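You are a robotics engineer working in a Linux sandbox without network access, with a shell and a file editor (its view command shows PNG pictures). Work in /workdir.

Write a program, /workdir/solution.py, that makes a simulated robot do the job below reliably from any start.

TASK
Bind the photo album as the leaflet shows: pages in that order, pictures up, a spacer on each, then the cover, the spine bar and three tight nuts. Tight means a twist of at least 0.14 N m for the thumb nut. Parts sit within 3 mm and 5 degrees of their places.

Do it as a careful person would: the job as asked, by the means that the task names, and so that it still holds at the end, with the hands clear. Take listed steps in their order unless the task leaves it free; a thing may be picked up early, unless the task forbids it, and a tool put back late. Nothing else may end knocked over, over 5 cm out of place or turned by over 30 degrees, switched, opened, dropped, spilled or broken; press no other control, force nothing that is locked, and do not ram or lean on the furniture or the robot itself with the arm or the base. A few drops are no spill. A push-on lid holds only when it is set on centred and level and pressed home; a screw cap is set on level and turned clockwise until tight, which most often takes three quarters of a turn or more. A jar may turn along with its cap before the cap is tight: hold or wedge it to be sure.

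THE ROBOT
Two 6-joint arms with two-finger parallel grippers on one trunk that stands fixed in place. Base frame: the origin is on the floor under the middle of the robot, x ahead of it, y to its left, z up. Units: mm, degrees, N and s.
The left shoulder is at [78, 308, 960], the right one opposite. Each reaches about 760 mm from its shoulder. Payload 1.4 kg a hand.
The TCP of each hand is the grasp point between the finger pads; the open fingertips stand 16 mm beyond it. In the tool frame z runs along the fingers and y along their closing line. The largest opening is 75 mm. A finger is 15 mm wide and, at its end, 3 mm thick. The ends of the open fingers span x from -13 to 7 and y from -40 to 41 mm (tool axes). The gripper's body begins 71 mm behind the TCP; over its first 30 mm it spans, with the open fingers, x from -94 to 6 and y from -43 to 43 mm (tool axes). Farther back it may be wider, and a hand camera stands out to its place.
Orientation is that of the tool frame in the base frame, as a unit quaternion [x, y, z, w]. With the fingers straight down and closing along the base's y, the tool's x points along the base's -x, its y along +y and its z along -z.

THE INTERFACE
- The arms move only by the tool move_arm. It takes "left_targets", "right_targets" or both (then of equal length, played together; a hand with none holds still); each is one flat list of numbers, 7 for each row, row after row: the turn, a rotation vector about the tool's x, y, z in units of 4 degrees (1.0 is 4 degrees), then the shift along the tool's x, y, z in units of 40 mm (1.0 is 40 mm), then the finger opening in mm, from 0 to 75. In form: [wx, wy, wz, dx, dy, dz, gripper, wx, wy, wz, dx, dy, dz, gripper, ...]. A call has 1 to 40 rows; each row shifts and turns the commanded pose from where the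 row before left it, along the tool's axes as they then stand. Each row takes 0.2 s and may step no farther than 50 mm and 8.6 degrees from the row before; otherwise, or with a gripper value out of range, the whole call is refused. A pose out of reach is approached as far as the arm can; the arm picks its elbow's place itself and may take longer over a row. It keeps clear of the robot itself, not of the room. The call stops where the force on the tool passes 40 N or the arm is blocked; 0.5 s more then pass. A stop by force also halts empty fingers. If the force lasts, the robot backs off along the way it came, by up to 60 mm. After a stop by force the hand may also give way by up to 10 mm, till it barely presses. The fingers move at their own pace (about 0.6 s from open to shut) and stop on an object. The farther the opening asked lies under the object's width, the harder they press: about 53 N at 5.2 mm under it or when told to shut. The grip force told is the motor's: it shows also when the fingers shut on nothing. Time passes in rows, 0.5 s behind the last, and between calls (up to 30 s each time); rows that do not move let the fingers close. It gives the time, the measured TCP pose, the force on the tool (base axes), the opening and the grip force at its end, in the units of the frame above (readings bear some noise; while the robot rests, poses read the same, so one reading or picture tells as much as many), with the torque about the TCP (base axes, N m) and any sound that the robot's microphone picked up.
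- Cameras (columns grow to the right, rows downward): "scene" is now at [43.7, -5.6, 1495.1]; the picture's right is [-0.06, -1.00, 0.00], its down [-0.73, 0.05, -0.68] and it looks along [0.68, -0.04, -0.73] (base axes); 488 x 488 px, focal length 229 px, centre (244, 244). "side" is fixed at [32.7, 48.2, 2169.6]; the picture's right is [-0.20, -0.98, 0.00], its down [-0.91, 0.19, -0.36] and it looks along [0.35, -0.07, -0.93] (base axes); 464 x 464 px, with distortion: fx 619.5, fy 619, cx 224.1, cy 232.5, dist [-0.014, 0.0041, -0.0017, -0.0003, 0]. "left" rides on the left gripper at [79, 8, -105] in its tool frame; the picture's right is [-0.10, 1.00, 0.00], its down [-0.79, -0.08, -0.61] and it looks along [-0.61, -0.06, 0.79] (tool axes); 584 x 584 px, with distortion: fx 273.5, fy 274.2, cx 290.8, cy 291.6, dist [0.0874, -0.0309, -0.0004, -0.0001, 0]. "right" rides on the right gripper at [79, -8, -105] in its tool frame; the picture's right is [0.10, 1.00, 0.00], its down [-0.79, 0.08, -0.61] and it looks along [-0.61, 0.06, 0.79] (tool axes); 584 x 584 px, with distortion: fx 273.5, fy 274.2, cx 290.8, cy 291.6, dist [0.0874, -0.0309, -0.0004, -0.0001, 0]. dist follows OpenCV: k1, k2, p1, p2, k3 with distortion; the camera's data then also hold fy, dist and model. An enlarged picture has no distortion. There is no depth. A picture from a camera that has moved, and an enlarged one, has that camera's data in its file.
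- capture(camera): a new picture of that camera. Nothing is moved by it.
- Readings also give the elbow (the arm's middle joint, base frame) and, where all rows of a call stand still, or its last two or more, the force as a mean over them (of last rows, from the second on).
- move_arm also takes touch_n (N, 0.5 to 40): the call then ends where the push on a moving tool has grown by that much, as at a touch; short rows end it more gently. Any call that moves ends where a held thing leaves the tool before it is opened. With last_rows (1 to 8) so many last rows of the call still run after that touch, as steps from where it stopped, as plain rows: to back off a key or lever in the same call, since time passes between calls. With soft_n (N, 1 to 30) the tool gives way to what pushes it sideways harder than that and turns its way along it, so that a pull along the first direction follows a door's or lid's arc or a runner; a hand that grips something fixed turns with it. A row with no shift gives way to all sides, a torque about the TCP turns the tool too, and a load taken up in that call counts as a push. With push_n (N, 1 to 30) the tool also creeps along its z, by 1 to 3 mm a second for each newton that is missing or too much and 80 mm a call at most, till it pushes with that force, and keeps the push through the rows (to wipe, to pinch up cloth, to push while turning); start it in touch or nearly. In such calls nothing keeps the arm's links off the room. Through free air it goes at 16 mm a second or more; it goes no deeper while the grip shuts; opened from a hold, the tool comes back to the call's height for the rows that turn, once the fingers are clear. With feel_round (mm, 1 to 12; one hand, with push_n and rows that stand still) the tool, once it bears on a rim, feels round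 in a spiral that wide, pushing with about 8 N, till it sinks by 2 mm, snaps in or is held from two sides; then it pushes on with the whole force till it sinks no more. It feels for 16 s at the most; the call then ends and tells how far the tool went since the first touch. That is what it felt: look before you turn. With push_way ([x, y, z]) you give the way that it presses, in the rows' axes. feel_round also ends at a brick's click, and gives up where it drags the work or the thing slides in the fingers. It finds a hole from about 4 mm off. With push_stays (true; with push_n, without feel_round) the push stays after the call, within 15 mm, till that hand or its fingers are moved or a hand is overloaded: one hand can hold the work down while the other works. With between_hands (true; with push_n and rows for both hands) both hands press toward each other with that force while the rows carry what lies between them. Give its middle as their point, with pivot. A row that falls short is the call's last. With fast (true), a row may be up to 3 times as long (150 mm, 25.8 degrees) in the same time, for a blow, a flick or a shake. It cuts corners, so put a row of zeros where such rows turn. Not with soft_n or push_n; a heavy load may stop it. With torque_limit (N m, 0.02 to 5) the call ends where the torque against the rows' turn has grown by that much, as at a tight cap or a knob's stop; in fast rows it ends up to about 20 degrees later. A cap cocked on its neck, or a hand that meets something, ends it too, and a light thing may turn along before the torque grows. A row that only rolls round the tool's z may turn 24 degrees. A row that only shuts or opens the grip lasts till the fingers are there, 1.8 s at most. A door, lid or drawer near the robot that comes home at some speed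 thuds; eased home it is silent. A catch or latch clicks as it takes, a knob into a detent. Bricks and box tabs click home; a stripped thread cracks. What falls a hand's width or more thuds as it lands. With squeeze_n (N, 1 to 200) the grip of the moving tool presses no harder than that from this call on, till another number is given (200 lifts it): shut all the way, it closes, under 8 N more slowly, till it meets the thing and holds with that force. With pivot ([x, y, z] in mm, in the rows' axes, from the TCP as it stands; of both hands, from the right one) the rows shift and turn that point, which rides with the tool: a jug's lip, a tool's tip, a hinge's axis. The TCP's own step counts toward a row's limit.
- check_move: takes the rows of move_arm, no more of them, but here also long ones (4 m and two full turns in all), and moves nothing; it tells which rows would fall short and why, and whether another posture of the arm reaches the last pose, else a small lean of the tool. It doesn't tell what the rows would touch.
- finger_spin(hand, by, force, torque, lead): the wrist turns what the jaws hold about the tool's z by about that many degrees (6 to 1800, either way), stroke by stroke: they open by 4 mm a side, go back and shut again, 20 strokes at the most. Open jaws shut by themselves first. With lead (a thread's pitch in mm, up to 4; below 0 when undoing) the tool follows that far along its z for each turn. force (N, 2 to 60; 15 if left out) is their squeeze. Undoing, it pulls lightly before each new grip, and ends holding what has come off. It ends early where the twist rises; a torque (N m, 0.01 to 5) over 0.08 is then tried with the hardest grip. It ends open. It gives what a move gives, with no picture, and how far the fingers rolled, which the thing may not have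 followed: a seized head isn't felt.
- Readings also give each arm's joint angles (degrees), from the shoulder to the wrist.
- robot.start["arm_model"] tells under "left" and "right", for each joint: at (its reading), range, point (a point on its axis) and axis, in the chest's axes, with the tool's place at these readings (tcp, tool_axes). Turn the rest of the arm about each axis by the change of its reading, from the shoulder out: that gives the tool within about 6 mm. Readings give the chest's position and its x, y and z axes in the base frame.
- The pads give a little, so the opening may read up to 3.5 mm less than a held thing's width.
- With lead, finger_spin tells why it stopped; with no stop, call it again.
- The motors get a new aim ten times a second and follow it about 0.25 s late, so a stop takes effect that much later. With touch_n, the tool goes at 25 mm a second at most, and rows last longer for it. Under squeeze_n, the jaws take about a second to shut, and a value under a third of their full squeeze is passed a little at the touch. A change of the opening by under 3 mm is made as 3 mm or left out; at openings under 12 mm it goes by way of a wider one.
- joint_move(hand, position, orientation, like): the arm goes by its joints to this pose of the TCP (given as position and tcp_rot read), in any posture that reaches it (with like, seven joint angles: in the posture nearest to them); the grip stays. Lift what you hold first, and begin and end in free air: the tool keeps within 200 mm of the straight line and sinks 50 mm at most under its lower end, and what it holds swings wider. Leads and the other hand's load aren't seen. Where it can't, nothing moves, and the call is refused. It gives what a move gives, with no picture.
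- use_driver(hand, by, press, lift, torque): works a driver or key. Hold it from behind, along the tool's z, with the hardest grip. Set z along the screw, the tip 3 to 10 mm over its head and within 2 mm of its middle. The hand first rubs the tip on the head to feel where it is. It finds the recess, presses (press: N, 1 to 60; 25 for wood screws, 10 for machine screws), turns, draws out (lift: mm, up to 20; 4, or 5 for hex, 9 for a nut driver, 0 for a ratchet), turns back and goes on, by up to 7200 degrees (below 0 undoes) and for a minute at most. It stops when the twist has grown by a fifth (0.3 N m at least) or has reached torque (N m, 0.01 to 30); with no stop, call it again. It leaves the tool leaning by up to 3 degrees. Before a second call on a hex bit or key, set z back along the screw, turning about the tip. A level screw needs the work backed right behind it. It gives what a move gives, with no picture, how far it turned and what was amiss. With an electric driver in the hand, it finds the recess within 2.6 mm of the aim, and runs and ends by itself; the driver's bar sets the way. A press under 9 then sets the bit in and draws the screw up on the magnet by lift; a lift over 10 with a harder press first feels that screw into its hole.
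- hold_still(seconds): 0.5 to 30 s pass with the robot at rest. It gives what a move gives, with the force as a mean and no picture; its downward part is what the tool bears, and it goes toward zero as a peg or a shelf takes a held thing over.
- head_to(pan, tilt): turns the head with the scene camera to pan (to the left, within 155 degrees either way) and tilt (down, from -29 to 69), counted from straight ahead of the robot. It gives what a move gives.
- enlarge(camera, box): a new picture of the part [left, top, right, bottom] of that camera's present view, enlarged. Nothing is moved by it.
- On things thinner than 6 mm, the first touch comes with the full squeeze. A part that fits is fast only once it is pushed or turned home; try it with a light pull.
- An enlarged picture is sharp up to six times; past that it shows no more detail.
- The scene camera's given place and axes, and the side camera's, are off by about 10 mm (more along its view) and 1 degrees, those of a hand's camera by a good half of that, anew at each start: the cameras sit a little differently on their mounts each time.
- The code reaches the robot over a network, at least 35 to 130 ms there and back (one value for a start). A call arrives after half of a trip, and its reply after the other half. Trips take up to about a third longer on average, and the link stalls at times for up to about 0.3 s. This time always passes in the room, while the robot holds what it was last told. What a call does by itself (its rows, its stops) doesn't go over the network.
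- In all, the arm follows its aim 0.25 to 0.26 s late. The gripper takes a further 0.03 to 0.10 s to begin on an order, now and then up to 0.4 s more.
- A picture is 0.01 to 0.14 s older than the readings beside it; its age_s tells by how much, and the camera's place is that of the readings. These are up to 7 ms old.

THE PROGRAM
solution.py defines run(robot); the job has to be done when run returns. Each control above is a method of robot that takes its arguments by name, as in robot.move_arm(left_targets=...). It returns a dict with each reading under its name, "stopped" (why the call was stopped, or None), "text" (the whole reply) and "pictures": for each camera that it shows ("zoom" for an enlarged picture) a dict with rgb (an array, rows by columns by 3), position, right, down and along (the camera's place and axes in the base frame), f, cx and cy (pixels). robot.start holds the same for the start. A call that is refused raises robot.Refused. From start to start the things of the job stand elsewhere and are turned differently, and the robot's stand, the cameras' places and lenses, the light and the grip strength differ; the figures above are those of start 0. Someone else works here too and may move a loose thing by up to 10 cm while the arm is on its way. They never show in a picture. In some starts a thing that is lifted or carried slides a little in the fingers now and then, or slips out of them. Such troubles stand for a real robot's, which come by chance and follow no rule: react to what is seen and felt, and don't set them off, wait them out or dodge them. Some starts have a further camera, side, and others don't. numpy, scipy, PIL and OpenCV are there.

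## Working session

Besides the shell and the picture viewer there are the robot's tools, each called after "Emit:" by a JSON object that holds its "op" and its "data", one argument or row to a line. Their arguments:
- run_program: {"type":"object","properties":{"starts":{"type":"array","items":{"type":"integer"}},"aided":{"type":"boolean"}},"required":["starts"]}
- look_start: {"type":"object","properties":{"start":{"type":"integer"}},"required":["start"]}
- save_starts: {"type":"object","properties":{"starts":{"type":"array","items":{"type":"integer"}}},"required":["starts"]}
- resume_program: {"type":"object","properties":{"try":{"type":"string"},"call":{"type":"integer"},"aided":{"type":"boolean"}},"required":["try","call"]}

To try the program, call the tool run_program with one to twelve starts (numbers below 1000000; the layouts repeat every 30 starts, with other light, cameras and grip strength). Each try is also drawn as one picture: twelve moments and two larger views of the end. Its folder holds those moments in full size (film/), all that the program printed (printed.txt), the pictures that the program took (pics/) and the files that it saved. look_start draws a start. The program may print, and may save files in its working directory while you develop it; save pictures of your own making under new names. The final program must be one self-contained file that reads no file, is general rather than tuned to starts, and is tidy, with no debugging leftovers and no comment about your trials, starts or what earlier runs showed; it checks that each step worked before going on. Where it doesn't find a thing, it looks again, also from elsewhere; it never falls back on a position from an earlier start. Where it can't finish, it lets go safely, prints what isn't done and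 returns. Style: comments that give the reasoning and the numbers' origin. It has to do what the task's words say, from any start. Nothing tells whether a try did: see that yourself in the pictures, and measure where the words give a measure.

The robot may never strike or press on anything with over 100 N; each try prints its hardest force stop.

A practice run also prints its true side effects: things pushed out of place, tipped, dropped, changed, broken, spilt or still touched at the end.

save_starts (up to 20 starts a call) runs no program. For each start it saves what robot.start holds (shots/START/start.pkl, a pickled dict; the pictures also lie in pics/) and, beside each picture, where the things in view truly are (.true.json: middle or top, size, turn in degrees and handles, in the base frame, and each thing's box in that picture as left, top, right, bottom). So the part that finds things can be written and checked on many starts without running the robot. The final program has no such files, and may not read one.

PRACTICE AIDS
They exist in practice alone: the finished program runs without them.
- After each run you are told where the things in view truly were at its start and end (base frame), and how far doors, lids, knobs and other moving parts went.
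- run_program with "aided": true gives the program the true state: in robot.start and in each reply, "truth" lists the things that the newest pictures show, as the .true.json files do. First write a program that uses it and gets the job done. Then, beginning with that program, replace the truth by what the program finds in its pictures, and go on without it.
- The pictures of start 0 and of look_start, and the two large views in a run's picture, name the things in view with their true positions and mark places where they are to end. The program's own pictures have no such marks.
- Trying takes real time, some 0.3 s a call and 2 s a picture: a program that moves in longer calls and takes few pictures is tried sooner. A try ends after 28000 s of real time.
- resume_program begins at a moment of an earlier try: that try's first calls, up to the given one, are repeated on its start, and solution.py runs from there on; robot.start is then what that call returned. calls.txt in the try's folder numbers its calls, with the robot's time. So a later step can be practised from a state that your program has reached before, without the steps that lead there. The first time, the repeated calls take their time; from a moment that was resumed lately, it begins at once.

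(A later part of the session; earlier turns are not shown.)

```bash
cd /workdir; cat lg; cat src/dev.py; for s in 98 105 113 93 90 91 106 111 107; do echo "== $s"; ./lg 042_start$s | grep -i -A0 -E "verify|Trying again" | cut -c1-200; done
```

```text
#!/bin/bash
# lg [run-prefix] : log without dump lines
d=$(ls -d /workdir/runs/$1* | tail -1); echo $d; awk '/^    # /{printf " #%s",$2; next}{printf "\n%s",$0}END{print ""}' $d/log.txt
import builtins, pickle, io, time, traceback, base64, os
np.set_printoptions(precision=2, suppress=True, linewidth=200)
_SEEN = {}; _LOG = open("log.txt", "w"); _N = [0]; _CALLS = [0]; _DUMP = [1]; _T0 = time.time()
def log(*a):
    builtins.print(*a, file=_LOG, flush=True)
def dump(tag, view, things=()):
    _N[0] += 1
    log('    #', _N[0], tag)
    if _DUMP[0]:
        d = dict(rgb=cv2.imencode('.jpg', view.rgb, [cv2.IMWRITE_JPEG_QUALITY, 97, cv2.IMWRITE_JPEG_SAMPLING_FACTOR, cv2.IMWRITE_JPEG_SAMPLING_FACTOR_444])[1], f=view.f, c=view.c, dist=view.dist, T=view.T, balls=view.balls, screens=view.screens, things=list(things), tag=tag)
        open('d%03d.pkl' % _N[0], 'wb').write(freeze(d))
class Proxy:
    def __init__(s, robot): s.r = robot; s.start = robot.start; s.Refused = robot.Refused
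    def __getattr__(s, name):
        def call(**kw):
            _CALLS[0] += 1
            s.last = getattr(s.r, name)(**kw)
            odd = [l for l in s.last.get('text', '').splitlines() if not l.startswith(('clock', 'left_', 'right_', 'chest', 'head ', 'truth', 'Picture'))]
            odd = [l for l in odd if not any(w in l for w in ('times;', 'taken', 'joints allow'))]
            odd = [l for l in odd if _SEEN.setdefault(l[:12], [0]).append(0) or len(_SEEN[l[:12]]) < 4 or 'ound' in l or 'thud' in l or 'click' in l]
            if odd: log('TEXT', _CALLS[0], name, [l[:200] for l in odd])
            return s.last
        return call
def freeze(obj):
    names = {id(v): k for k, v in globals().items() if isinstance(v, (Shape, type)) and getattr(v, '__module__', None) == Shape.__module__}
    class P(pickle.Pickler):
        def persistent_id(s, o):
            if isinstance(o, Proxy): return 'robot'
            if isinstance(o, Camera): return 'camera ' + o.name
            return names.get(id(o))
    b = io.BytesIO(); P(b).dump(obj); return b.getvalue()
def thaw(data, robot=None):
    class U(pickle.Unpickler):
        def persistent_load(s, k):
            if k == 'robot': return robot
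            if k.startswith('camera '): return None
            return globals()[k]
    return U(io.BytesIO(data)).load()
def checkpoint(tag, *state):
    log('CHECKPOINT', tag, 'call', _CALLS[0], 'real', round(time.time() - _T0))
    b = state[0]
    for a in b.arms: a.reply = {k: v for k, v in a.reply.items() if k not in ('pictures', 'truth')}
    lenses = {n: (c.lens.f, c.lens.c, c.lens.dist, c.lens.size) for n, c in b.cameras.items()}
    open('cp_%s.pkl' % tag, 'wb').write(freeze((_CALLS[0], lenses, state)))
def restore(robot):
    _CALLS[0], lenses, state = thaw(base64.b64decode(RESUME), robot)
    b = state[0]
    for n, (f, c, dist, size) in lenses.items():
        cam = Camera.__new__(Camera); cam.robot, cam.name = robot, n
        cam.lens = View(dict(rgb=np.zeros((size, size, 3), np.uint8), f=f[0], fy=f[1], cx=c[0] + .5, cy=c[1] + .5, dist=dist), np.eye(4))
        b.cameras[n] = cam
    return state
def truth(bench, arm, nut):
    if 'truth' in bench.robot.start:
        bench.look(arm, nut.middle, margin=12)
        log('  TRUTH', [(t['centre'], t['yaw'], t['tilt']) for t in bench.robot.last.get('truth', []) if 'nut' in t['name']])
def verify(bench):
    if 'truth' not in bench.robot.start: return
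    for k in range(3):
        nut = bench.mounted[k]; arm, first, last = best_sweep(bench, POSTS[k], nut)
        log('=== VERIFY', k)
        come_to(bench, arm, nut, (first + last) / 2)
        for limit in (0.08, 0.14, 0.2):
            take_hold(bench, arm, nut, first, last, np.zeros(3), False)
            base, begin, t0 = nut.T[:3, 3].copy(), heading(nut.T), arm.torque
            stopped = go_round(arm, base - 2 * UP, last, torque_limit=limit)
            log('verify', limit, stopped, round(begin - heading(nut.T)), t0, arm.torque, arm.force)
            arm.open(ASTRIDE); nut.T = shift(*base); truth(bench, arm, nut)
        arm.line(shift(z=30) @ arm.hand, step=8); bench.park(arm)
== 98
=== VERIFY 0
--
verify 0.08 True 5 [0.01 0.1  0.06] [ 0.02 -0.04 -0.02] [-4.4 -0.9 -1. ]
--
verify 0.14 True 5 [ 0.04 -0.04 -0.02] [ 0.02 -0.03 -0.02] [-3.8 -1.8 -0.7]
--
verify 0.2 True 6 [-0.03 -0.1  -0.05] [-0.02  0.07 -0.02] [-3.   0.7 -1.2]
--
=== VERIFY 1
--
verify 0.08 True 2 [-0.01  0.03 -0.02] [0.06 0.03 0.  ] [-3.6  4.6 -0.2]
--
verify 0.14 True 16 [-0.26 -0.08 -0.07] [ 0.03  0.02 -0.05] [-1.8  3.9  0.4]
--
verify 0.2 True 24 [-0.11 -0.06 -0.03] [ 0.08  0.06 -0.08] [-2.2  2.4 -0.5]
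--
=== VERIFY 2
--
verify 0.08 True 2 [ 0.04  0.01 -0.05] [ 0.04  0.02 -0.07] [-3.5  4.  -0.2]
--
verify 0.14 True 3 [0.01 0.04 0.02] [ 0.08  0.03 -0.06] [-3.5  3.5  0.5]
--
verify 0.2 True 17 [-0.06  0.06  0.02] [ 0.01  0.   -0.04] [-2.6  1.8 -0.3]
== 105
=== VERIFY 0
--
verify 0.08 True 7 [ 0.05 -0.14 -0.03] [-0.01 -0.18 -0.01] [-4.4 -1.  -0.4]
--
verify 0.14 True 8 [-0.16 -0.07 -0.05] [0.04 0.05 0.  ] [-3.8 -1.1 -1.2]
--
verify 0.2 True 7 [-0.13  0.01 -0.02] [0.03 0.03 0.02] [-5.6 -0.9 -0.8]
--
=== VERIFY 1
--
verify 0.08 True 2 [-0.01 -0.08 -0.06] [ 0.05 -0.02 -0.01] [-7.2 -2.4 -1.1]
--
verify 0.14 True 4 [ 0.03 -0.13 -0.04] [ 0.03 -0.11 -0.04] [-5.2 -1.6  0.5]
--
verify 0.2 True 24 [ 0.07 -0.05  0.01] [ 0.05  0.05 -0.01] [-2.4 -1.  -0.5]
--
=== VERIFY 2
--
verify 0.08 True 2 [-0.03 -0.03 -0.03] [ 0.08 -0.05 -0.02] [-8.5 -2.6 -1.6]
--
verify 0.14 True 4 [ 0.   -0.19 -0.11] [ 0.03 -0.06 -0.07] [-7.2 -3.3 -0.8]
--
verify 0.2 True 18 [-0.05 -0.01 -0.06] [ 0.06  0.02 -0.05] [-2.9 -2.1 -0.4]
== 113
=== VERIFY 0
--
verify 0.08 True 7 [-0.15 -0.15 -0.04] [-0.13 -0.1   0.  ] [-2.8  3.3 -1.8]
--
verify 0.14 True 9 [-0.1   0.06  0.02] [ 0.1   0.05 -0.02] [-3.8  2.9 -1.1]
--
verify 0.2 True 9 [-0.01  0.07 -0.04] [0.11 0.01 0.  ] [-3.   2.8 -0.9]
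--
=== VERIFY 1
--
verify 0.08 True 2 [-0.08  0.   -0.02] [ 0.03  0.02 -0.05] [-3.1  3.1 -1. ]
--
verify 0.14 True 8 [ 0.09  0.02 -0.12] [ 0.06  0.05 -0.11] [-2.5  2.8 -0.1]
--
verify 0.2 True 15 [-0.08 -0.02 -0.01] [ 0.15  0.05 -0.01] [-1.5  1.8 -0.4]
--
=== VERIFY 2
--
verify 0.08 True 2 [-0.02  0.02 -0.07] [ 0.07  0.05 -0.07] [-3.3  3.2 -1. ]
--
verify 0.14 True 2 [ 0.03 -0.03 -0.03] [ 0.09  0.06 -0.08] [-2.9  2.6 -0.1]
--
verify 0.2 True 4 [-0.09 -0.02 -0.05] [ 0.07  0.1  -0.06] [-2.7  2.  -2.1]
== 93
=== VERIFY 0
--
verify 0.08 True 9 [-0.01 -0.01 -0.01] [ 0.03 -0.03 -0.01] [-2.2  0.1 -0.9]
--
verify 0.14 True 7 [ 0.01 -0.15 -0.01] [0.05 0.   0.01] [-2.6  0.3 -1.3]
--
verify 0.2 True 26 [-0.07  0.09  0.06] [0.07 0.05 0.02] [-1.4 -0.2 -0.3]
--
=== VERIFY 1
--
verify 0.08 True 2 [ 0.01 -0.04  0.  ] [0.02 0.01 0.  ] [-3.5  0.5 -0.9]
--
verify 0.14 True 11 [ 0.03 -0.17 -0.03] [ 0.04 -0.01 -0.06] [-3.3 -0.8 -0.3]
--
verify 0.2 True 19 [-0.02 -0.06 -0.04] [0.03 0.04 0.02] [-2.7 -0.7 -1.3]
--
=== VERIFY 2
--
verify 0.08 True 2 [-0.05 -0.17  0.02] [ 0.02  0.03 -0.03] [-5.5 -1.6 -1.4]
--
verify 0.14 True 16 [-0.01  0.02  0.07] [ 0.04  0.04 -0.04] [-2.9 -0.1 -0.9]
--
verify 0.2 True 17 [ 0.04 -0.18 -0.05] [ 0.07  0.03 -0.01] [-2.9 -1.1 -1. ]
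== 90
=== VERIFY 0
--
verify 0.08 True 9 [-0.06  0.01 -0.01] [ 0.03 -0.02 -0.04] [-5.5 -1.6 -0.1]
--
verify 0.14 True 7 [-0.11  0.12  0.02] [ 0.08  0.06 -0.04] [-5.1 -1.  -1.7]
--
verify 0.2 True 10 [-0.03  0.   -0.08] [ 0.05 -0.01 -0.03] [-4.6 -0.2 -1.4]
--
=== VERIFY 1
--
verify 0.08 True 3 [-0.06  0.14 -0.02] [ 0.    0.03 -0.08] [-6.  -0.9 -1.5]
--
verify 0.14 True 24 [-0.01 -0.19 -0.02] [ 0.04 -0.01 -0.07] [-2.3 -0.8  0.1]
--
verify 0.2 True 27 [-0.05  0.07 -0.02] [ 0.03 -0.01 -0.04] [-2.9 -1.2  0.2]
--
=== VERIFY 2
--
verify 0.08 True 2 [-0.16 -0.12  0.05] [-0.01 -0.02 -0.07] [-5.1  4.8 -1.6]
--
verify 0.14 True 2 [0.09 0.17 0.01] [ 0.   -0.05 -0.13] [-4.2  4.1 -2. ]
--
verify 0.2 True 13 [-0.1   0.02 -0.08] [-0.04  0.01 -0.05] [-3.6  3.1 -0.7]
== 91
=== VERIFY 0
--
verify 0.08 True 9 [ 0.01 -0.09 -0.09] [ 0.03  0.05 -0.02] [-3.1  0.  -1.3]
--
verify 0.14 True 12 [ 0.01 -0.05  0.04] [ 0.04 -0.03 -0.01] [-3.1 -0.2 -2.2]
--
verify 0.2 True 15 [ 0.03 -0.19 -0.08] [0.07 0.03 0.  ] [-2.3 -0.6 -1.1]
--
=== VERIFY 1
--
verify 0.08 True 16 [-0.08  0.06  0.  ] [ 0.03 -0.01 -0.03] [-3.8 -0.6 -0.6]
--
verify 0.14 True 18 [-0.05 -0.01 -0.01] [ 0.03  0.03 -0.03] [-3.1  0.2 -0.3]
--
verify 0.2 True 28 [-0.02 -0.22 -0.09] [ 0.03  0.1  -0.02] [-1.7 -0.6 -1.2]
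--
=== VERIFY 2
--
verify 0.08 True 19 [0.09 0.04 0.09] [ 0.03  0.03 -0.01] [-1.8  3.4 -0.6]
--
verify 0.14 True 6 [0.01 0.07 0.01] [ 0.03  0.   -0.07] [-3.7  4.3 -1.9]
--
verify 0.2 True 7 [0.   0.07 0.01] [-0.05 -0.05 -0.1 ] [-3.9  4.7  0.6]
== 106
=== VERIFY 0
--
verify 0.08 True 5 [-0.03 -0.07  0.03] [-0.03 -0.04 -0.02] [-5.4  4.9 -0.8]
--
verify 0.14 True 19 [0.14 0.22 0.04] [ 0.02 -0.04 -0.01] [-3.4  3.4 -1.5]
--
verify 0.2 True 9 [-0.11 -0.03 -0.04] [ 0.16  0.12 -0.03] [-3.1  4.4 -1.5]
--
=== VERIFY 1
--
verify 0.08 True 2 [-0.04  0.1  -0.01] [-0.01 -0.07 -0.04] [-3.8  2.8 -1.2]
--
verify 0.14 True 6 [-0.05  0.04  0.  ] [ 0.09  0.07 -0.06] [-4.2  2.9 -1.9]
--
verify 0.2 True 28 [0.01 0.28 0.01] [ 0.07 -0.03  0.  ] [-1.2  1.6 -0.9]
--
=== VERIFY 2
--
verify 0.08 True 2 [-0.01  0.1   0.  ] [ 0.08  0.03 -0.02] [-3.5  3.2 -1.1]
--
verify 0.14 True 5 [-0.02  0.02  0.01] [ 0.07  0.08 -0.05] [-3.9  2.5 -2.4]
--
verify 0.2 True 17 [-0.05 -0.02 -0.05] [ 0.07  0.06 -0.04] [-3.1  1.2 -0.7]
== 111
=== VERIFY 0
--
verify 0.08 True 6 [-0.08  0.02 -0.05] [-0.03 -0.08  0.  ] [-4.1  4.3  0.9]
--
verify 0.14 True 8 [-0.1  -0.05 -0.1 ] [ 0.02 -0.03 -0.04] [-4.2  3.9 -1.1]
--
verify 0.2 True 10 [ 0.02  0.08 -0.02] [ 0.02 -0.03  0.02] [-3.9  4.  -2.4]
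--
=== VERIFY 1
--
verify 0.08 True 2 [-0.15 -0.14  0.03] [0.01 0.05 0.  ] [-4.9  4.4 -2.2]
--
verify 0.14 True 6 [-0.07 -0.03 -0.04] [0.02 0.01 0.  ] [-4.4  3.9 -1.5]
--
verify 0.2 True 10 [0.12 0.1  0.05] [0.05 0.   0.  ] [-3.3  2.8 -0.6]
--
=== VERIFY 2
--
verify 0.08 True 1 [-0.04 -0.11 -0.03] [ 0.07  0.04 -0.05] [-5.   4.  -0.8]
--
verify 0.14 True 11 [0.11 0.17 0.04] [ 0.04  0.01 -0.06] [-2.7  3.5 -0.9]
--
verify 0.2 True 20 [ 0.07  0.02 -0.01] [ 0.02  0.01 -0.03] [-2.   2.5 -1.3]
== 107
=== VERIFY 0
--
verify 0.08 True 7 [ 0.09 -0.06 -0.03] [ 0.04 -0.04 -0.03] [-5.1  0.  -0.5]
--
verify 0.14 True 7 [-0.07 -0.17 -0.05] [-0.06  0.22 -0.06] [0.5 0.6 0.7]
--
verify 0.2 True 12 [-0.08 -0.09 -0.07] [-0.1   0.06 -0.04] [5.1 1.6 3.6]
--
=== VERIFY 1
--
verify 0.08 True 3 [-0.01  0.12 -0.02] [-0.02 -0.04 -0.04] [-5.2  3.5 -0.9]
--
verify 0.14 True 21 [-0.05 -0.02 -0.05] [-0.03 -0.07 -0.04] [-2.5  1.5 -0.7]
--
verify 0.2 True 31 [-0.16 -0.08 -0.12] [ 0.   -0.06 -0.05] [-2.9  2.  -0.3]
--
=== VERIFY 2
--
verify 0.08 True 3 [-0.02  0.14 -0.01] [ 0.02  0.01 -0.03] [-5.4  3.5 -2.3]
--
verify 0.14 True 10 [ 0.03  0.09 -0.02] [ 0.04  0.01 -0.07] [-4.1  3.9 -1.1]
--
verify 0.2 True 28 [-0.03 -0.07 -0.07] [ 0.03  0.   -0.03] [-2.8  0.1 -0.3]
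```

```bash
cd /workdir; for s in 98 93 91 107; do echo "== $s"; ./lg 042_start$s | awk '/=== NUT/{n++} n>=3' | grep -E "=== |TRUTH|verify|stops [12]" | sed -e 's/\[\([0-9-]*\), \([0-9-]*\), \([0-9]*\)\]/\2:\3/g' | cut -c1-70 | tr -d "()[]" ; done
```

```text
== 98
=== NUT 2 clock 1594.7 call 989
stroke 16 stops 1 turned 109 6.29  0.22 57.74 39.9   2.5 -1.3  0.8
  TRUTH 494.0, 68.0, 826.0, -138.0, 0, 494.0, 10.0, 827.0, 101
stroke 17 stops 2 turned 32 6.38  0.62 58.12 39.58 -2.6  1.9 -0.4 
  TRUTH 494.0, 68.0, 826.0, -154.0, 0, 494.0, 10.0, 827.0, 101
=== NUT 0 clock 1904.1 call 1132
  TRUTH 494.0, 68.0, 826.0, -154.0, 0, 494.0, 10.0, 827.0, 101
stroke 0 stops 1 turned 11 6.14   0.   -58.12  39.96 -3.7 -0.6 -0.4
  TRUTH 494.0, 68.0, 826.0, -154.0, 0, 494.0, 10.0, 827.0, 101
stroke 1 stops 2 turned 8 6.16   1.65 -58.39  41.24 -4.7 -1.3  0.6
  TRUTH 494.0, 68.0, 826.0, -154.0, 0, 494.0, 10.0, 827.0, 101
=== NUT 1 clock 1904.1 call 1167
  TRUTH 494.0, 68.0, 826.0, -154.0, 0, 494.0, 10.0, 827.0, 101
stroke 0 stops 1 turned 108 6.42  0.09  0.03 39.98  1.6 -0.4  1.1 
  TRUTH 495.0, 67.0, 826.0, -154.0, 0, 495.0, 9.0, 826.0, 5.0,
stroke 1 stops 2 turned 6 6.43  0.77 -0.58 39.39 -3.6  4.1 -0.2  
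  TRUTH 494.0, 68.0, 826.0, -154.0, 0, 494.0, 10.0, 826.0, -1.
=== NUT 2 clock 2029.4 call 1204
  TRUTH 494.0, 68.0, 826.0, -154.0, 0, 494.0, 10.0, 826.0, -1.
stroke 0 stops 1 turned 61 6.55 -0.08 58.01 39.96 -1.1  0.6  0.8 
  TRUTH 495.0, 68.0, 826.0, 148.0, 0, 494.0, 10.0, 826.0, -1.0
stroke 1 stops 2 turned 7 6.57  0.22 57.6  39.31 -3.5  2.4  0.2  
  TRUTH 495.0, 68.0, 826.0, 141.0, 0, 494.0, 10.0, 826.0, 0.0,
=== VERIFY 0
  TRUTH 495.0, 68.0, 826.0, 141.0, 0, 494.0, 10.0, 826.0, 0.0,
verify 0.08 True 5 0.01 0.1  0.06  0.02 -0.04 -0.02 -4.4 -0.9 -1.
  TRUTH 495.0, 68.0, 826.0, 141.0, 0, 495.0, 10.0, 826.0, 0.0,
verify 0.14 True 5  0.04 -0.04 -0.02  0.02 -0.03 -0.02 -3.8 -1.8 
  TRUTH 495.0, 68.0, 826.0, 141.0, 0, 494.0, 10.0, 826.0, 0.0,
verify 0.2 True 6 -0.03 -0.1  -0.05 -0.02  0.07 -0.02 -3.   0.7 -
  TRUTH 495.0, 68.0, 826.0, 141.0, 0, 494.0, 10.0, 826.0, 0.0,
=== VERIFY 1
  TRUTH 495.0, 68.0, 826.0, 141.0, 0, 494.0, 10.0, 826.0, 0.0,
verify 0.08 True 2 -0.01  0.03 -0.02 0.06 0.03 0.   -3.6  4.6 -0.
  TRUTH 494.0, 68.0, 826.0, 142.0, 0, 494.0, 10.0, 826.0, -3.0
verify 0.14 True 16 -0.26 -0.08 -0.07  0.03  0.02 -0.05 -1.8  3.9
  TRUTH 494.0, 68.0, 826.0, 142.0, 0, 494.0, 10.0, 826.0, -20.
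verify 0.2 True 24 -0.11 -0.06 -0.03  0.08  0.06 -0.08 -2.2  2.4 
  TRUTH 494.0, 68.0, 826.0, 142.0, 0, 494.0, 10.0, 826.0, -28.
=== VERIFY 2
  TRUTH 494.0, 68.0, 826.0, 142.0, 0, 494.0, 10.0, 826.0, -28.
verify 0.08 True 2  0.04  0.01 -0.05  0.04  0.02 -0.07 -3.5  4.  
  TRUTH 495.0, 68.0, 826.0, 143.0, 0, 494.0, 10.0, 826.0, -28.
verify 0.14 True 3 0.01 0.04 0.02  0.08  0.03 -0.06 -3.5  3.5  0.
  TRUTH 494.0, 68.0, 826.0, 143.0, 0, 494.0, 10.0, 826.0, -27.
verify 0.2 True 17 -0.06  0.06  0.02  0.01  0.   -0.04 -2.6  1.8 
  TRUTH 494.0, 68.0, 826.0, 130.0, 0, 494.0, 10.0, 826.0, -27.
== 93
=== NUT 2 clock 1159.4 call 911
stroke 17 stops 1 turned 15 6.43  0.98 57.91 39.97 -3.  -0.9 -0.4 
  TRUTH 495.0, -31.0, 826.0, -125.0, 0, 495.0, -147.0, 827.0, 
stroke 18 stops 2 turned 7 6.44  0.98 57.91 39.93 -4.  -1.4 -1.2 
  TRUTH 495.0, -31.0, 826.0, -128.0, 0, 495.0, -147.0, 827.0, 
=== NUT 0 clock 1456.4 call 1057
  TRUTH 495.0, -31.0, 826.0, -129.0, 0, 495.0, -147.0, 827.0, 
stroke 0 stops 1 turned 26 6.16  -0.15 -58.08  39.95 -2.6 -0.3 -0.5
  TRUTH 495.0, -31.0, 826.0, -129.0, 0, 495.0, -147.0, 827.0, 
stroke 1 stops 2 turned 4 6.17  -0.21 -58.24  39.87 -3.5 -0.2 -0.3
  TRUTH 495.0, -32.0, 826.0, -129.0, 0, 494.0, -148.0, 827.0, 
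=== NUT 1 clock 1456.4 call 1088
  TRUTH 495.0, -32.0, 826.0, -129.0, 0, 494.0, -148.0, 827.0, 
stroke 0 stops 1 turned 76 6.35 -0.11 -0.09 40.14 -1.1  0.   0.5 
  TRUTH 495.0, -32.0, 826.0, -128.0, 0, 494.0, -148.0, 827.0, 
stroke 1 stops 2 turned 21 6.41 -0.05 -0.41 39.52 -3.6 -1.  -1.3 
  TRUTH 494.0, -32.0, 826.0, -128.0, 0, 494.0, -148.0, 827.0, 
=== NUT 2 clock 1456.4 call 1119
  TRUTH 494.0, -32.0, 826.0, -128.0, 0, 494.0, -148.0, 827.0, 
stroke 0 stops 1 turned 46 6.57 -0.   57.92 39.98 -1.4 -2.   0.1 
  TRUTH 495.0, -32.0, 826.0, -168.0, 0, 494.0, -148.0, 827.0, 
stroke 1 stops 2 turned 21 6.63  0.36 58.13 40.04 -3.2 -0.6 -0.5 
  TRUTH 495.0, -32.0, 826.0, -173.0, 0, 494.0, -148.0, 827.0, 
=== VERIFY 0
  TRUTH 495.0, -32.0, 826.0, -173.0, 0, 494.0, -148.0, 827.0, 
verify 0.08 True 9 -0.01 -0.01 -0.01  0.03 -0.03 -0.01 -2.2  0.1 
  TRUTH 495.0, -32.0, 826.0, -173.0, 0, 494.0, -148.0, 827.0, 
verify 0.14 True 7  0.01 -0.15 -0.01 0.05 0.   0.01 -2.6  0.3 -1.
  TRUTH 495.0, -32.0, 826.0, -173.0, 0, 494.0, -148.0, 827.0, 
verify 0.2 True 26 -0.07  0.09  0.06 0.07 0.05 0.02 -1.4 -0.2 -0.
  TRUTH 495.0, -32.0, 826.0, -173.0, 0, 494.0, -148.0, 827.0, 
=== VERIFY 1
  TRUTH 495.0, -32.0, 826.0, -173.0, 0, 494.0, -148.0, 827.0, 
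verify 0.08 True 2  0.01 -0.04  0.   0.02 0.01 0.   -3.5  0.5 -0.
  TRUTH 495.0, -32.0, 826.0, -172.0, 0, 494.0, -148.0, 827.0, 
verify 0.14 True 11  0.03 -0.17 -0.03  0.04 -0.01 -0.06 -3.3 -0.8
  TRUTH 495.0, -32.0, 826.0, -170.0, 0, 494.0, -148.0, 827.0, 
verify 0.2 True 19 -0.02 -0.06 -0.04 0.03 0.04 0.02 -2.7 -0.7 -1.
  TRUTH 495.0, -32.0, 826.0, -170.0, 0, 494.0, -148.0, 827.0, 
=== VERIFY 2
  TRUTH 495.0, -32.0, 826.0, -170.0, 0, 494.0, -148.0, 827.0, 
verify 0.08 True 2 -0.05 -0.17  0.02  0.02  0.03 -0.03 -5.5 -1.6 
  TRUTH 495.0, -32.0, 826.0, -172.0, 0, 494.0, -148.0, 827.0, 
verify 0.14 True 16 -0.01  0.02  0.07  0.04  0.04 -0.04 -2.9 -0.1
  TRUTH 495.0, -32.0, 826.0, 172.0, 0, 494.0, -148.0, 827.0, 1
verify 0.2 True 17  0.04 -0.18 -0.05  0.07  0.03 -0.01 -2.9 -1.1 
  TRUTH 494.0, -32.0, 826.0, 161.0, 0, 494.0, -148.0, 827.0, 1
== 91
=== NUT 2 clock 802.4 call 910
stroke 16 stops 1 turned 115 6.34  1.78 56.94 37.14  2.9 -0.8 -0.2
  TRUTH 494.0, -98.0, 827.0, -141.0, 0, 494.0, -40.0, 827.0, -
stroke 17 stops 2 turned 29 6.42  1.82 56.96 37.17 -1.2  2.2  0.1 
  TRUTH 494.0, -98.0, 827.0, -135.0, 0, 494.0, -40.0, 827.0, -
=== NUT 0 clock 1645.9 call 1040
  TRUTH 494.0, -98.0, 827.0, -135.0, 0, 494.0, -40.0, 827.0, -
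stroke 0 stops 1 turned 14 6.14  -0.15 -58.08  40.03 -2.  -0.9 -0.1
  TRUTH 495.0, -98.0, 827.0, -142.0, 0, 495.0, -40.0, 827.0, -
stroke 1 stops 2 turned 14 6.18   0.61 -58.04  39.92 -2.5  0.3 -1.2
  TRUTH 495.0, -98.0, 827.0, -142.0, 0, 495.0, -40.0, 827.0, -
=== NUT 1 clock 1645.9 call 1075
  TRUTH 495.0, -98.0, 827.0, -142.0, 0, 495.0, -40.0, 827.0, -
stroke 0 stops 1 turned 65 6.33 -0.07  0.02 40.14 -0.9 -0.7 -0.4 
  TRUTH 494.0, -98.0, 827.0, -142.0, 0, 494.0, -40.0, 826.0, -
stroke 1 stops 2 turned 4 6.34  0.34  0.23 39.67 -5.  -0.2 -1.3  
  TRUTH 494.0, -98.0, 827.0, -142.0, 0, 494.0, -40.0, 826.0, -
=== NUT 2 clock 1645.9 call 1106
  TRUTH 494.0, -98.0, 827.0, -142.0, 0, 494.0, -40.0, 826.0, -
stroke 0 stops 1 turned 86 6.66  0.17 57.99 39.93  1.8 -0.6  0.6 
  TRUTH 494.0, -98.0, 827.0, -142.0, 0, 494.0, -40.0, 826.0, -
stroke 1 stops 2 turned 11 6.69  1.   57.09 37.32 -2.9  3.5  0.3 
  TRUTH 494.0, -98.0, 827.0, -139.0, 0, 494.0, -40.0, 826.0, -
=== VERIFY 0
  TRUTH 494.0, -98.0, 827.0, -139.0, 0, 494.0, -40.0, 826.0, -
verify 0.08 True 9  0.01 -0.09 -0.09  0.03  0.05 -0.02 -3.1  0.  
  TRUTH 494.0, -98.0, 827.0, -139.0, 0, 494.0, -40.0, 826.0, -
verify 0.14 True 12  0.01 -0.05  0.04  0.04 -0.03 -0.01 -3.1 -0.2
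  TRUTH 495.0, -98.0, 827.0, -140.0, 0, 495.0, -40.0, 826.0, -
verify 0.2 True 15  0.03 -0.19 -0.08 0.07 0.03 0.   -2.3 -0.6 -1.
  TRUTH 494.0, -98.0, 827.0, -143.0, 0, 494.0, -40.0, 826.0, -
=== VERIFY 1
  TRUTH 494.0, -98.0, 827.0, -143.0, 0, 494.0, -40.0, 826.0, -
verify 0.08 True 16 -0.08  0.06  0.    0.03 -0.01 -0.03 -3.8 -0.6
  TRUTH 494.0, -98.0, 827.0, -143.0, 0, 494.0, -40.0, 826.0, -
verify 0.14 True 18 -0.05 -0.01 -0.01  0.03  0.03 -0.03 -3.1  0.2
  TRUTH 495.0, -98.0, 827.0, -143.0, 0, 495.0, -40.0, 826.0, -
verify 0.2 True 28 -0.02 -0.22 -0.09  0.03  0.1  -0.02 -1.7 -0.6 
  TRUTH 494.0, -98.0, 827.0, -143.0, 0, 494.0, -40.0, 826.0, -
=== VERIFY 2
  TRUTH 494.0, -98.0, 827.0, -143.0, 0, 494.0, -40.0, 826.0, -
verify 0.08 True 19 0.09 0.04 0.09  0.03  0.03 -0.01 -1.8  3.4 -0
  TRUTH 494.0, -98.0, 827.0, -143.0, 0, 494.0, -40.0, 826.0, -
verify 0.14 True 6 0.01 0.07 0.01  0.03  0.   -0.07 -3.7  4.3 -1.
  TRUTH 494.0, -98.0, 827.0, -143.0, 0, 494.0, -40.0, 826.0, -
verify 0.2 True 7 0.   0.07 0.01 -0.05 -0.05 -0.1  -3.9  4.7  0.6
  TRUTH 494.0, -98.0, 827.0, -143.0, 0, 494.0, -40.0, 826.0, -
== 107
=== NUT 2 clock 1553.7 call 1032
stroke 22 stops 1 turned 69 6.42  0.44 57.88 39.23  2.6 -0.5  1.8 
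  TRUTH 595.0, -48.0, 827.0, -92.0, 0, 595.0, 68.0, 826.0, 12.
stroke 23 stops 2 turned 17 6.47  0.44 57.88 39.03 -3.3  2.8  0.5 
  TRUTH 595.0, -48.0, 827.0, -89.0, 0, 595.0, 68.0, 826.0, 9.0
=== NUT 0 clock 1877.5 call 1186
  TRUTH 595.0, -48.0, 827.0, -89.0, 0, 595.0, 68.0, 826.0, 9.0
stroke 0 stops 1 turned 17 6.05   3.96 -57.64  40.86 -1.8 -0.1  1.6
  TRUTH 594.0, -48.0, 827.0, -93.0, 0, 595.0, 68.0, 826.0, 37.
stroke 1 stops 2 turned 8 6.07   5.43 -56.17  40.27 11.1  4.1  4.5
  TRUTH 595.0, -48.0, 827.0, -90.0, 0, 595.0, 68.0, 826.0, 42.
=== NUT 1 clock 1877.5 call 1235
  TRUTH 595.0, -48.0, 827.0, -90.0, 0, 595.0, 68.0, 826.0, 42.
stroke 0 stops 1 turned 78 6.4 -0.03 -0.08 39.99  4.8 -1.9  0.5 0
  TRUTH 595.0, -48.0, 827.0, -90.0, 0, 595.0, 68.0, 826.0, 43.
stroke 1 stops 2 turned 16 6.44  0.38  0.23 39.33 -1.8  1.9 -0.5 
  TRUTH 595.0, -48.0, 827.0, -90.0, 0, 595.0, 68.0, 826.0, 43.
=== NUT 2 clock 2020.5 call 1272
  TRUTH 595.0, -48.0, 827.0, -90.0, 0, 595.0, 68.0, 826.0, 43.
stroke 0 stops 1 turned 74 6.68  0.15 57.99 39.94  1.9 -1.1  0.7 
  TRUTH 595.0, -47.0, 827.0, -90.0, 0, 595.0, 69.0, 826.0, -28
stroke 1 stops 2 turned 16 6.72  0.1  58.38 39.33 -4.6  2.5 -1.2 
  TRUTH 595.0, -48.0, 827.0, -90.0, 0, 595.0, 68.0, 826.0, -32
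=== VERIFY 0
  TRUTH 595.0, -48.0, 827.0, -90.0, 0, 595.0, 68.0, 826.0, -32
verify 0.08 True 7  0.09 -0.06 -0.03  0.04 -0.04 -0.03 -5.1  0.  
  TRUTH 594.0, -48.0, 827.0, -89.0, 0, 594.0, 68.0, 826.0, -31
verify 0.14 True 7 -0.07 -0.17 -0.05 -0.06  0.22 -0.06 0.5 0.6 0.
  TRUTH 594.0, -48.0, 827.0, -90.0, 0, 595.0, 68.0, 826.0, -8.
verify 0.2 True 12 -0.08 -0.09 -0.07 -0.1   0.06 -0.04 5.1 1.6 3.
  TRUTH 594.0, -48.0, 827.0, -92.0, 0, 595.0, 68.0, 826.0, 3.0
=== VERIFY 1
  TRUTH 594.0, -48.0, 827.0, -92.0, 0, 595.0, 68.0, 826.0, 3.0
verify 0.08 True 3 -0.01  0.12 -0.02 -0.02 -0.04 -0.04 -5.2  3.5 
  TRUTH 594.0, -48.0, 827.0, -92.0, 0, 595.0, 68.0, 826.0, 3.0
verify 0.14 True 21 -0.05 -0.02 -0.05 -0.03 -0.07 -0.04 -2.5  1.5
  TRUTH 594.0, -48.0, 827.0, -92.0, 0, 594.0, 68.0, 826.0, 4.0
verify 0.2 True 31 -0.16 -0.08 -0.12  0.   -0.06 -0.05 -2.9  2.  
  TRUTH 594.0, -47.0, 827.0, -91.0, 0, 594.0, 69.0, 826.0, 4.0
=== VERIFY 2
  TRUTH 594.0, -47.0, 827.0, -91.0, 0, 594.0, 69.0, 826.0, 4.0
verify 0.08 True 3 -0.02  0.14 -0.01  0.02  0.01 -0.03 -5.4  3.5 
  TRUTH 594.0, -47.0, 827.0, -91.0, 0, 594.0, 69.0, 826.0, 2.0
verify 0.14 True 10  0.03  0.09 -0.02  0.04  0.01 -0.07 -4.1  3.9
  TRUTH 594.0, -47.0, 827.0, -91.0, 0, 594.0, 69.0, 826.0, -8.
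verify 0.2 True 28 -0.03 -0.07 -0.07  0.03  0.   -0.03 -2.8  0.1 
  TRUTH 594.0, -47.0, 827.0, -92.0, 0, 595.0, 69.0, 826.0, -36
```

```bash
cd /workdir; cat src/d_things.py; for s in 98 118 105 113 93 90 91 106 111 107; do echo "== $s" $(./lg 042_start$s | grep -E "^fasten" | head -3 | cut -c7-); done; ./lg 042_start107 | awk '/=== NUT/{n++} n==4' | cut -c1-220
```

```text
# ---------------------------------------------------------------- the things
# A part's frame has its origin under its middle hole, z up as in the finished album and x toward
# the spine. The jig's frame, at the foot of its middle post, is the world's. All sizes were
# measured in pictures taken from many sides.

X_AXIS, Y_AXIS, UP = np.eye(3)
POSTS = np.array([[0, -58.0, 0], [0, 0, 0], [0, 58.0, 0]])
TIP = 50.0            # height of the posts
TABLE = -40.0         # the jig holds the album's back 40 mm over the table
RAILS = -25.0         # top of the rails on which the strips lie
PAGE_TOPS = 108.0     # fore-edges of the pages that stand in their rack
SLOT_PITCH = 34.0


def jig_shape():
    """The wooden frame, the album's back in it, and the posts."""
    shape = Shape().box((-129, 20.5), (-94.5, 94.5), (-4.5, 0), edges=False)
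    shape.box((-87, 20.5), (-94.5, 94.5), (TABLE, -1), edges=False)
    shape.line((20.6, -93, -0.35), (20.6, 93, -0.35), UP, X_AXIS)
    shape.line((11.5, -84, -0.3), (11.5, 84, -0.3), UP)
    shape.line((-128.8, -70, -4.4), (-128.8, 70, -4.4), -X_AXIS)
    for s in (-1, 1):
        shape.box((-136.8, -87), sorted((s * 72.8, s * 94.5)), (TABLE, -1), edges=False)
        shape.line((-135, s * 94.65, -0.35), (19, s * 94.65, -0.35), UP, s * Y_AXIS)
        shape.line((-128, s * 85.5, -0.1), (10, s * 85.5, -0.1), UP)
        shape.line((-135, s * 94.8, -39), (19, s * 94.8, -39), s * Y_AXIS)
        shape.line((20, s * 94.6, -38), (20, s * 94.6, -2), s * Y_AXIS, X_AXIS)
        shape.line((-136.8, s * 94.3, -38), (-136.8, s * 94.3, -2), s * Y_AXIS, -X_AXIS)
        shape.line((-136.6, s * 72.8, -38), (-136.6, s * 72.8, -7), -s * Y_AXIS, -X_AXIS)
        shape.line((-136.8, s * 74, -39.2), (-136.8, s * 93, -39.2), -X_AXIS)
    for _, y, _ in POSTS:
        shape.rod(0, y, 0, TIP - 3, 2.75).box((-2, 2), (y - 2, y + 2), (0, TIP), edges=False)
    return shape


def part_shape(spine, leaf=0):
    """A strip with three holes, `spine` thick, with or without a leaf `leaf` thick on it."""
    shape = Shape().box((-129 if leaf else -11, 11), (-85, 85), (0, spine))
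    if leaf > spine:
        shape.rows = shape.rows[(shape.rows[:, 0] > -11.5) | (shape.rows[:, 2] < spine)]
        shape.box((-129, -11.5), (-85, 85), (0, leaf), edges=False)
        shape.line((-129, -85, leaf), (-129, 85, leaf), UP, -X_AXIS)
        for s in (-1, 1):
            shape.line((-129, s * 85, leaf), (-11.5, s * 85, leaf), UP, s * Y_AXIS)
    for _, y, _ in POSTS:
        shape.ring(0, y, spine, 3.4)
    return shape


def nut_shape():
    """A knurled head on a narrower collar."""
    shape = Shape().box((-7, 7), (-7, 7), (0, 14), edges=False).rod(0, 0, 4, 13, 9.8)
    shape.ring(0, 0, 13.85, 9.3, n=48).ring(0, 0, 13.85, 3.7, n=20).ring(0, 0, 3.9, 9.6, n=48, lower=True)
    return shape.ring(0, 0, 0, 6.6, n=32, lower=True)


def post_end_shape():
    """What shows of a post over the spine bar, with the rim of the bar's hole."""
    return Shape().box((-2, 2), (-2, 2), (0, 8), edges=False).rod(0, 0, 0.3, 7.5, 2.8).ring(0, 0, 9.2, 2.0).ring(0, 0, 0, 3.5, n=24)


def leaflet_shape():
    """A board with a grid of four by three panels; x runs to the reader's right and y up."""
    shape = Shape().box((-210, 210), (0, 300), (-4, 0))
    for x in np.linspace(-201.5, 201.5, 5):
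        shape.line((x, 8, 0), (x, 270, 0), UP, step=4)
    for y in np.linspace(8, 270, 4):
        shape.line((-201.5, y, 0), (201.5, y, 0), UP, step=4)
    return shape


def flat_pattern(*rectangles):
    shape = Shape()
    for (x0, x1), (y0, y1) in rectangles:
        corners = [(x0, y0, 0), (x1, y0, 0), (x1, y1, 0), (x0, y1, 0)]
        for a, b in zip(corners, corners[1:] + corners[:1]):
            shape.line(a, b, UP)
    return shape


JIG, LEAFLET, NUT, POST_END = jig_shape(), leaflet_shape(), nut_shape(), post_end_shape()
PROPPED = turn(y=30.6) @ axes(-X_AXIS, UP)      # the leaflet leans back
PANELS = np.array([(x, y, 0) for y in (183, 95.5, 8) for x in (-201.5, -100.75, 0, 100.75)])      # lower left corners
SPACER, BAR, PAGE, COVER = part_shape(3), part_shape(6), part_shape(2, 5), part_shape(5, 5)
STRIPS = SPACER, BAR
TABS = Shape().box((-143, -129), (-85, 85), (0, 30), edges=False)      # on the fore-edges of the stacked pages
# The page rack's frame lies on the level of the pages' tops; its dividers end 80 mm lower.
PAGE_RACK = Shape().box((-100, 100), (-125, 125), (-148, -80), edges=False)
STANDING = shift(0, -2.5, -129) @ axes(Y_AXIS, -X_AXIS)
STRIP_RACK = Shape().box((-48, 48), (-150, 150), (TABLE, RAILS - 9), edges=False)
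# The table ends 650 mm either side of the jig; beyond it may stand a wall or other furniture.
ROOM = Shape().box((-450, 450), (-900, 900), (TABLE - 40, TABLE), edges=False)
for span in ((-900, -660), (660, 900)):
    ROOM.box((-900, 450), span, (TABLE, 900), edges=False)
TRUNK = Shape().box((-200, 150), (-450, 450), (0, 845), edges=False).box((-60, 80), (-50, 50), (845, 1250), edges=False)


class Part:
    def __init__(self, name, shape, T):
        self.name, self.shape, self.T = name, shape, T
        self.home = T                                      # where it was found
        self.in_hand = self.colour = self.way = self.beneath = None
        self.turns = 0.0                                   # how far a nut has been screwed on

    @property
    def width(self):
        """Its size between the fingers."""
        return 19.6 if self.shape is NUT else 22.0 if self.shape in STRIPS else 5.0

    @property
    def thickness(self):
        return self.shape.boxes[0][2, 1]

    @property
    def thing(self):
        return self.shape, self.T

    @property
    def skin(self):
        return apply(self.T, self.shape.skin())

    @property
    def middle(self):
        return apply(self.T, self.shape.boxes[0].mean(1))


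== 98 0 right 100.0 -40.0 0 right 97.5 -42.5 1 left 37.5 -102.5
== 118 0 left 25.0 -75.0 1 left 40.0 -80.0 1 left 40.0 -80.0
== 105 0 right 92.5 -47.5 1 right 95.0 -35.0 2 right 90.0 -20.0
== 113 0 left 35.0 -105.0 1 left 42.5 -97.5 2 left 47.5 -92.5
== 93 0 right 90.0 -50.0 0 right 90.0 -50.0 1 right 97.5 -42.5
== 90 0 right 75.0 -30.0 1 right 65.0 -15.0 2 left 15.0 -70.0
== 91 0 right 95.0 -45.0 1 right 102.5 -37.5 2 left 37.5 -102.5
== 106 0 left 40.0 -95.0 1 left 47.5 -92.5 2 left 55.0 -85.0
== 111 0 left 30.0 -90.0 1 left 45.0 -95.0 2 left 50.0 -90.0
== 107 0 right 80.0 -25.0 1 left 10.0 -70.0 1 left 10.0 -70.0
=== NUT 0 clock 1877.5 call 1186
sweeps [('left', -20, -50), ('right', 80, -25)]
fasten 0 right 80.0 -25.0
  fix right 0.69 [ 0.28 -0.04 -0.03 -0.82 -0.8   0.12] [0.09 0.22 0.15 0.49 0.3  0.26] #302
  locate nut [0.68] [ 0.    0.    0.    0.12  0.01 -0.08] [0.01 0.01 0.01 0.59 0.37 0.31] #303
  TRUTH [([595.0, -48.0, 827.0], -89.0, 0), ([595.0, 68.0, 826.0], 9.0, 0)]
  miss [-2.63  0.73 -3.96] bias [0. 0. 0.]
  miss [3.12 3.07 3.17] bias [-2.1   0.59 -3.16]
  locate nut [0.53] [-0.    0.    0.    1.96 -0.05  0.76] [0.01 0.01 0.01 0.19 0.8  0.19] #304
  miss [3.87 0.45 3.41] bias [ 0.4   3.04 -0.63]
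  locate nut [0.75] [-0.    0.   -0.    1.87  0.41  0.18] [0.01 0.01 0.01 0.13 0.7  0.17] #305
  miss [1.3  1.4  2.34] bias [3.49 3.4  2.09]
  shut [-0.63  0.71  3.34] 19.0
STOPPED right stopped in row 3 (right hand): the torque grew by the amount asked; the commanded pose is now the measured one [-6.5 -1.5 -0.1] 19.0
stroke 0 stops 1 turned 17 6.05 [  3.96 -57.64  40.86] [-1.8 -0.1  1.6] [-0.06 -0.04 -0.01] 19.0 42.1
  TRUTH [([594.0, -48.0, 827.0], -93.0, 0), ([595.0, 68.0, 826.0], 37.0, 0)]
  locate nut [0.68] [-0.    0.   -0.   -0.16  1.05  0.05] [0.01 0.01 0.01 0.13 0.69 0.21] #306
  miss [ 2.31 -3.17 -3.48] bias [4.53 4.52 3.97]
  locate nut [0.75] [-0.    0.   -0.    0.37  0.19 -0.71] [0.01 0.01 0.01 0.14 0.71 0.18] #307
  miss [ 2.74 -0.43  2.9 ] bias [6.38 1.98 1.18]
  locate nut [0.76] [ 0.    0.   -0.    1.27  0.22  0.12] [0.01 0.01 0.01 0.13 0.71 0.18] #308
  miss [0.91 0.27 1.5 ] bias [8.58 1.64 3.5 ]
  shut [-0.84  0.17  2.65] 18.6
STOPPED right stopped in row 3 (right hand): the torque grew by the amount asked; the commanded pose is now the measured one [-6.  -0.6  0.2] 18.6
stroke 1 stops 2 turned 8 6.07 [  5.43 -56.17  40.27] [11.1  4.1  4.5] [-0.25  0.08 -0.08] 18.6 41.0
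  TRUTH [([595.0, -48.0, 827.0], -90.0, 0), ([595.0, 68.0, 826.0], 42.0, 0)]
  fix right 0.72 [ 0.2   0.01  0.04 -1.41 -0.47 -0.63] [0.11 0.22 0.18 0.65 0.67 0.29] #309
  locate nut [0.6] [ 0.   -0.    0.   -2.1   0.05 -1.34] [0.01 0.01 0.01 0.75 0.48 0.28] #310
  nut at [  3.34 -56.12  38.91]
CHECKPOINT n4 call 1235 real 7282
```

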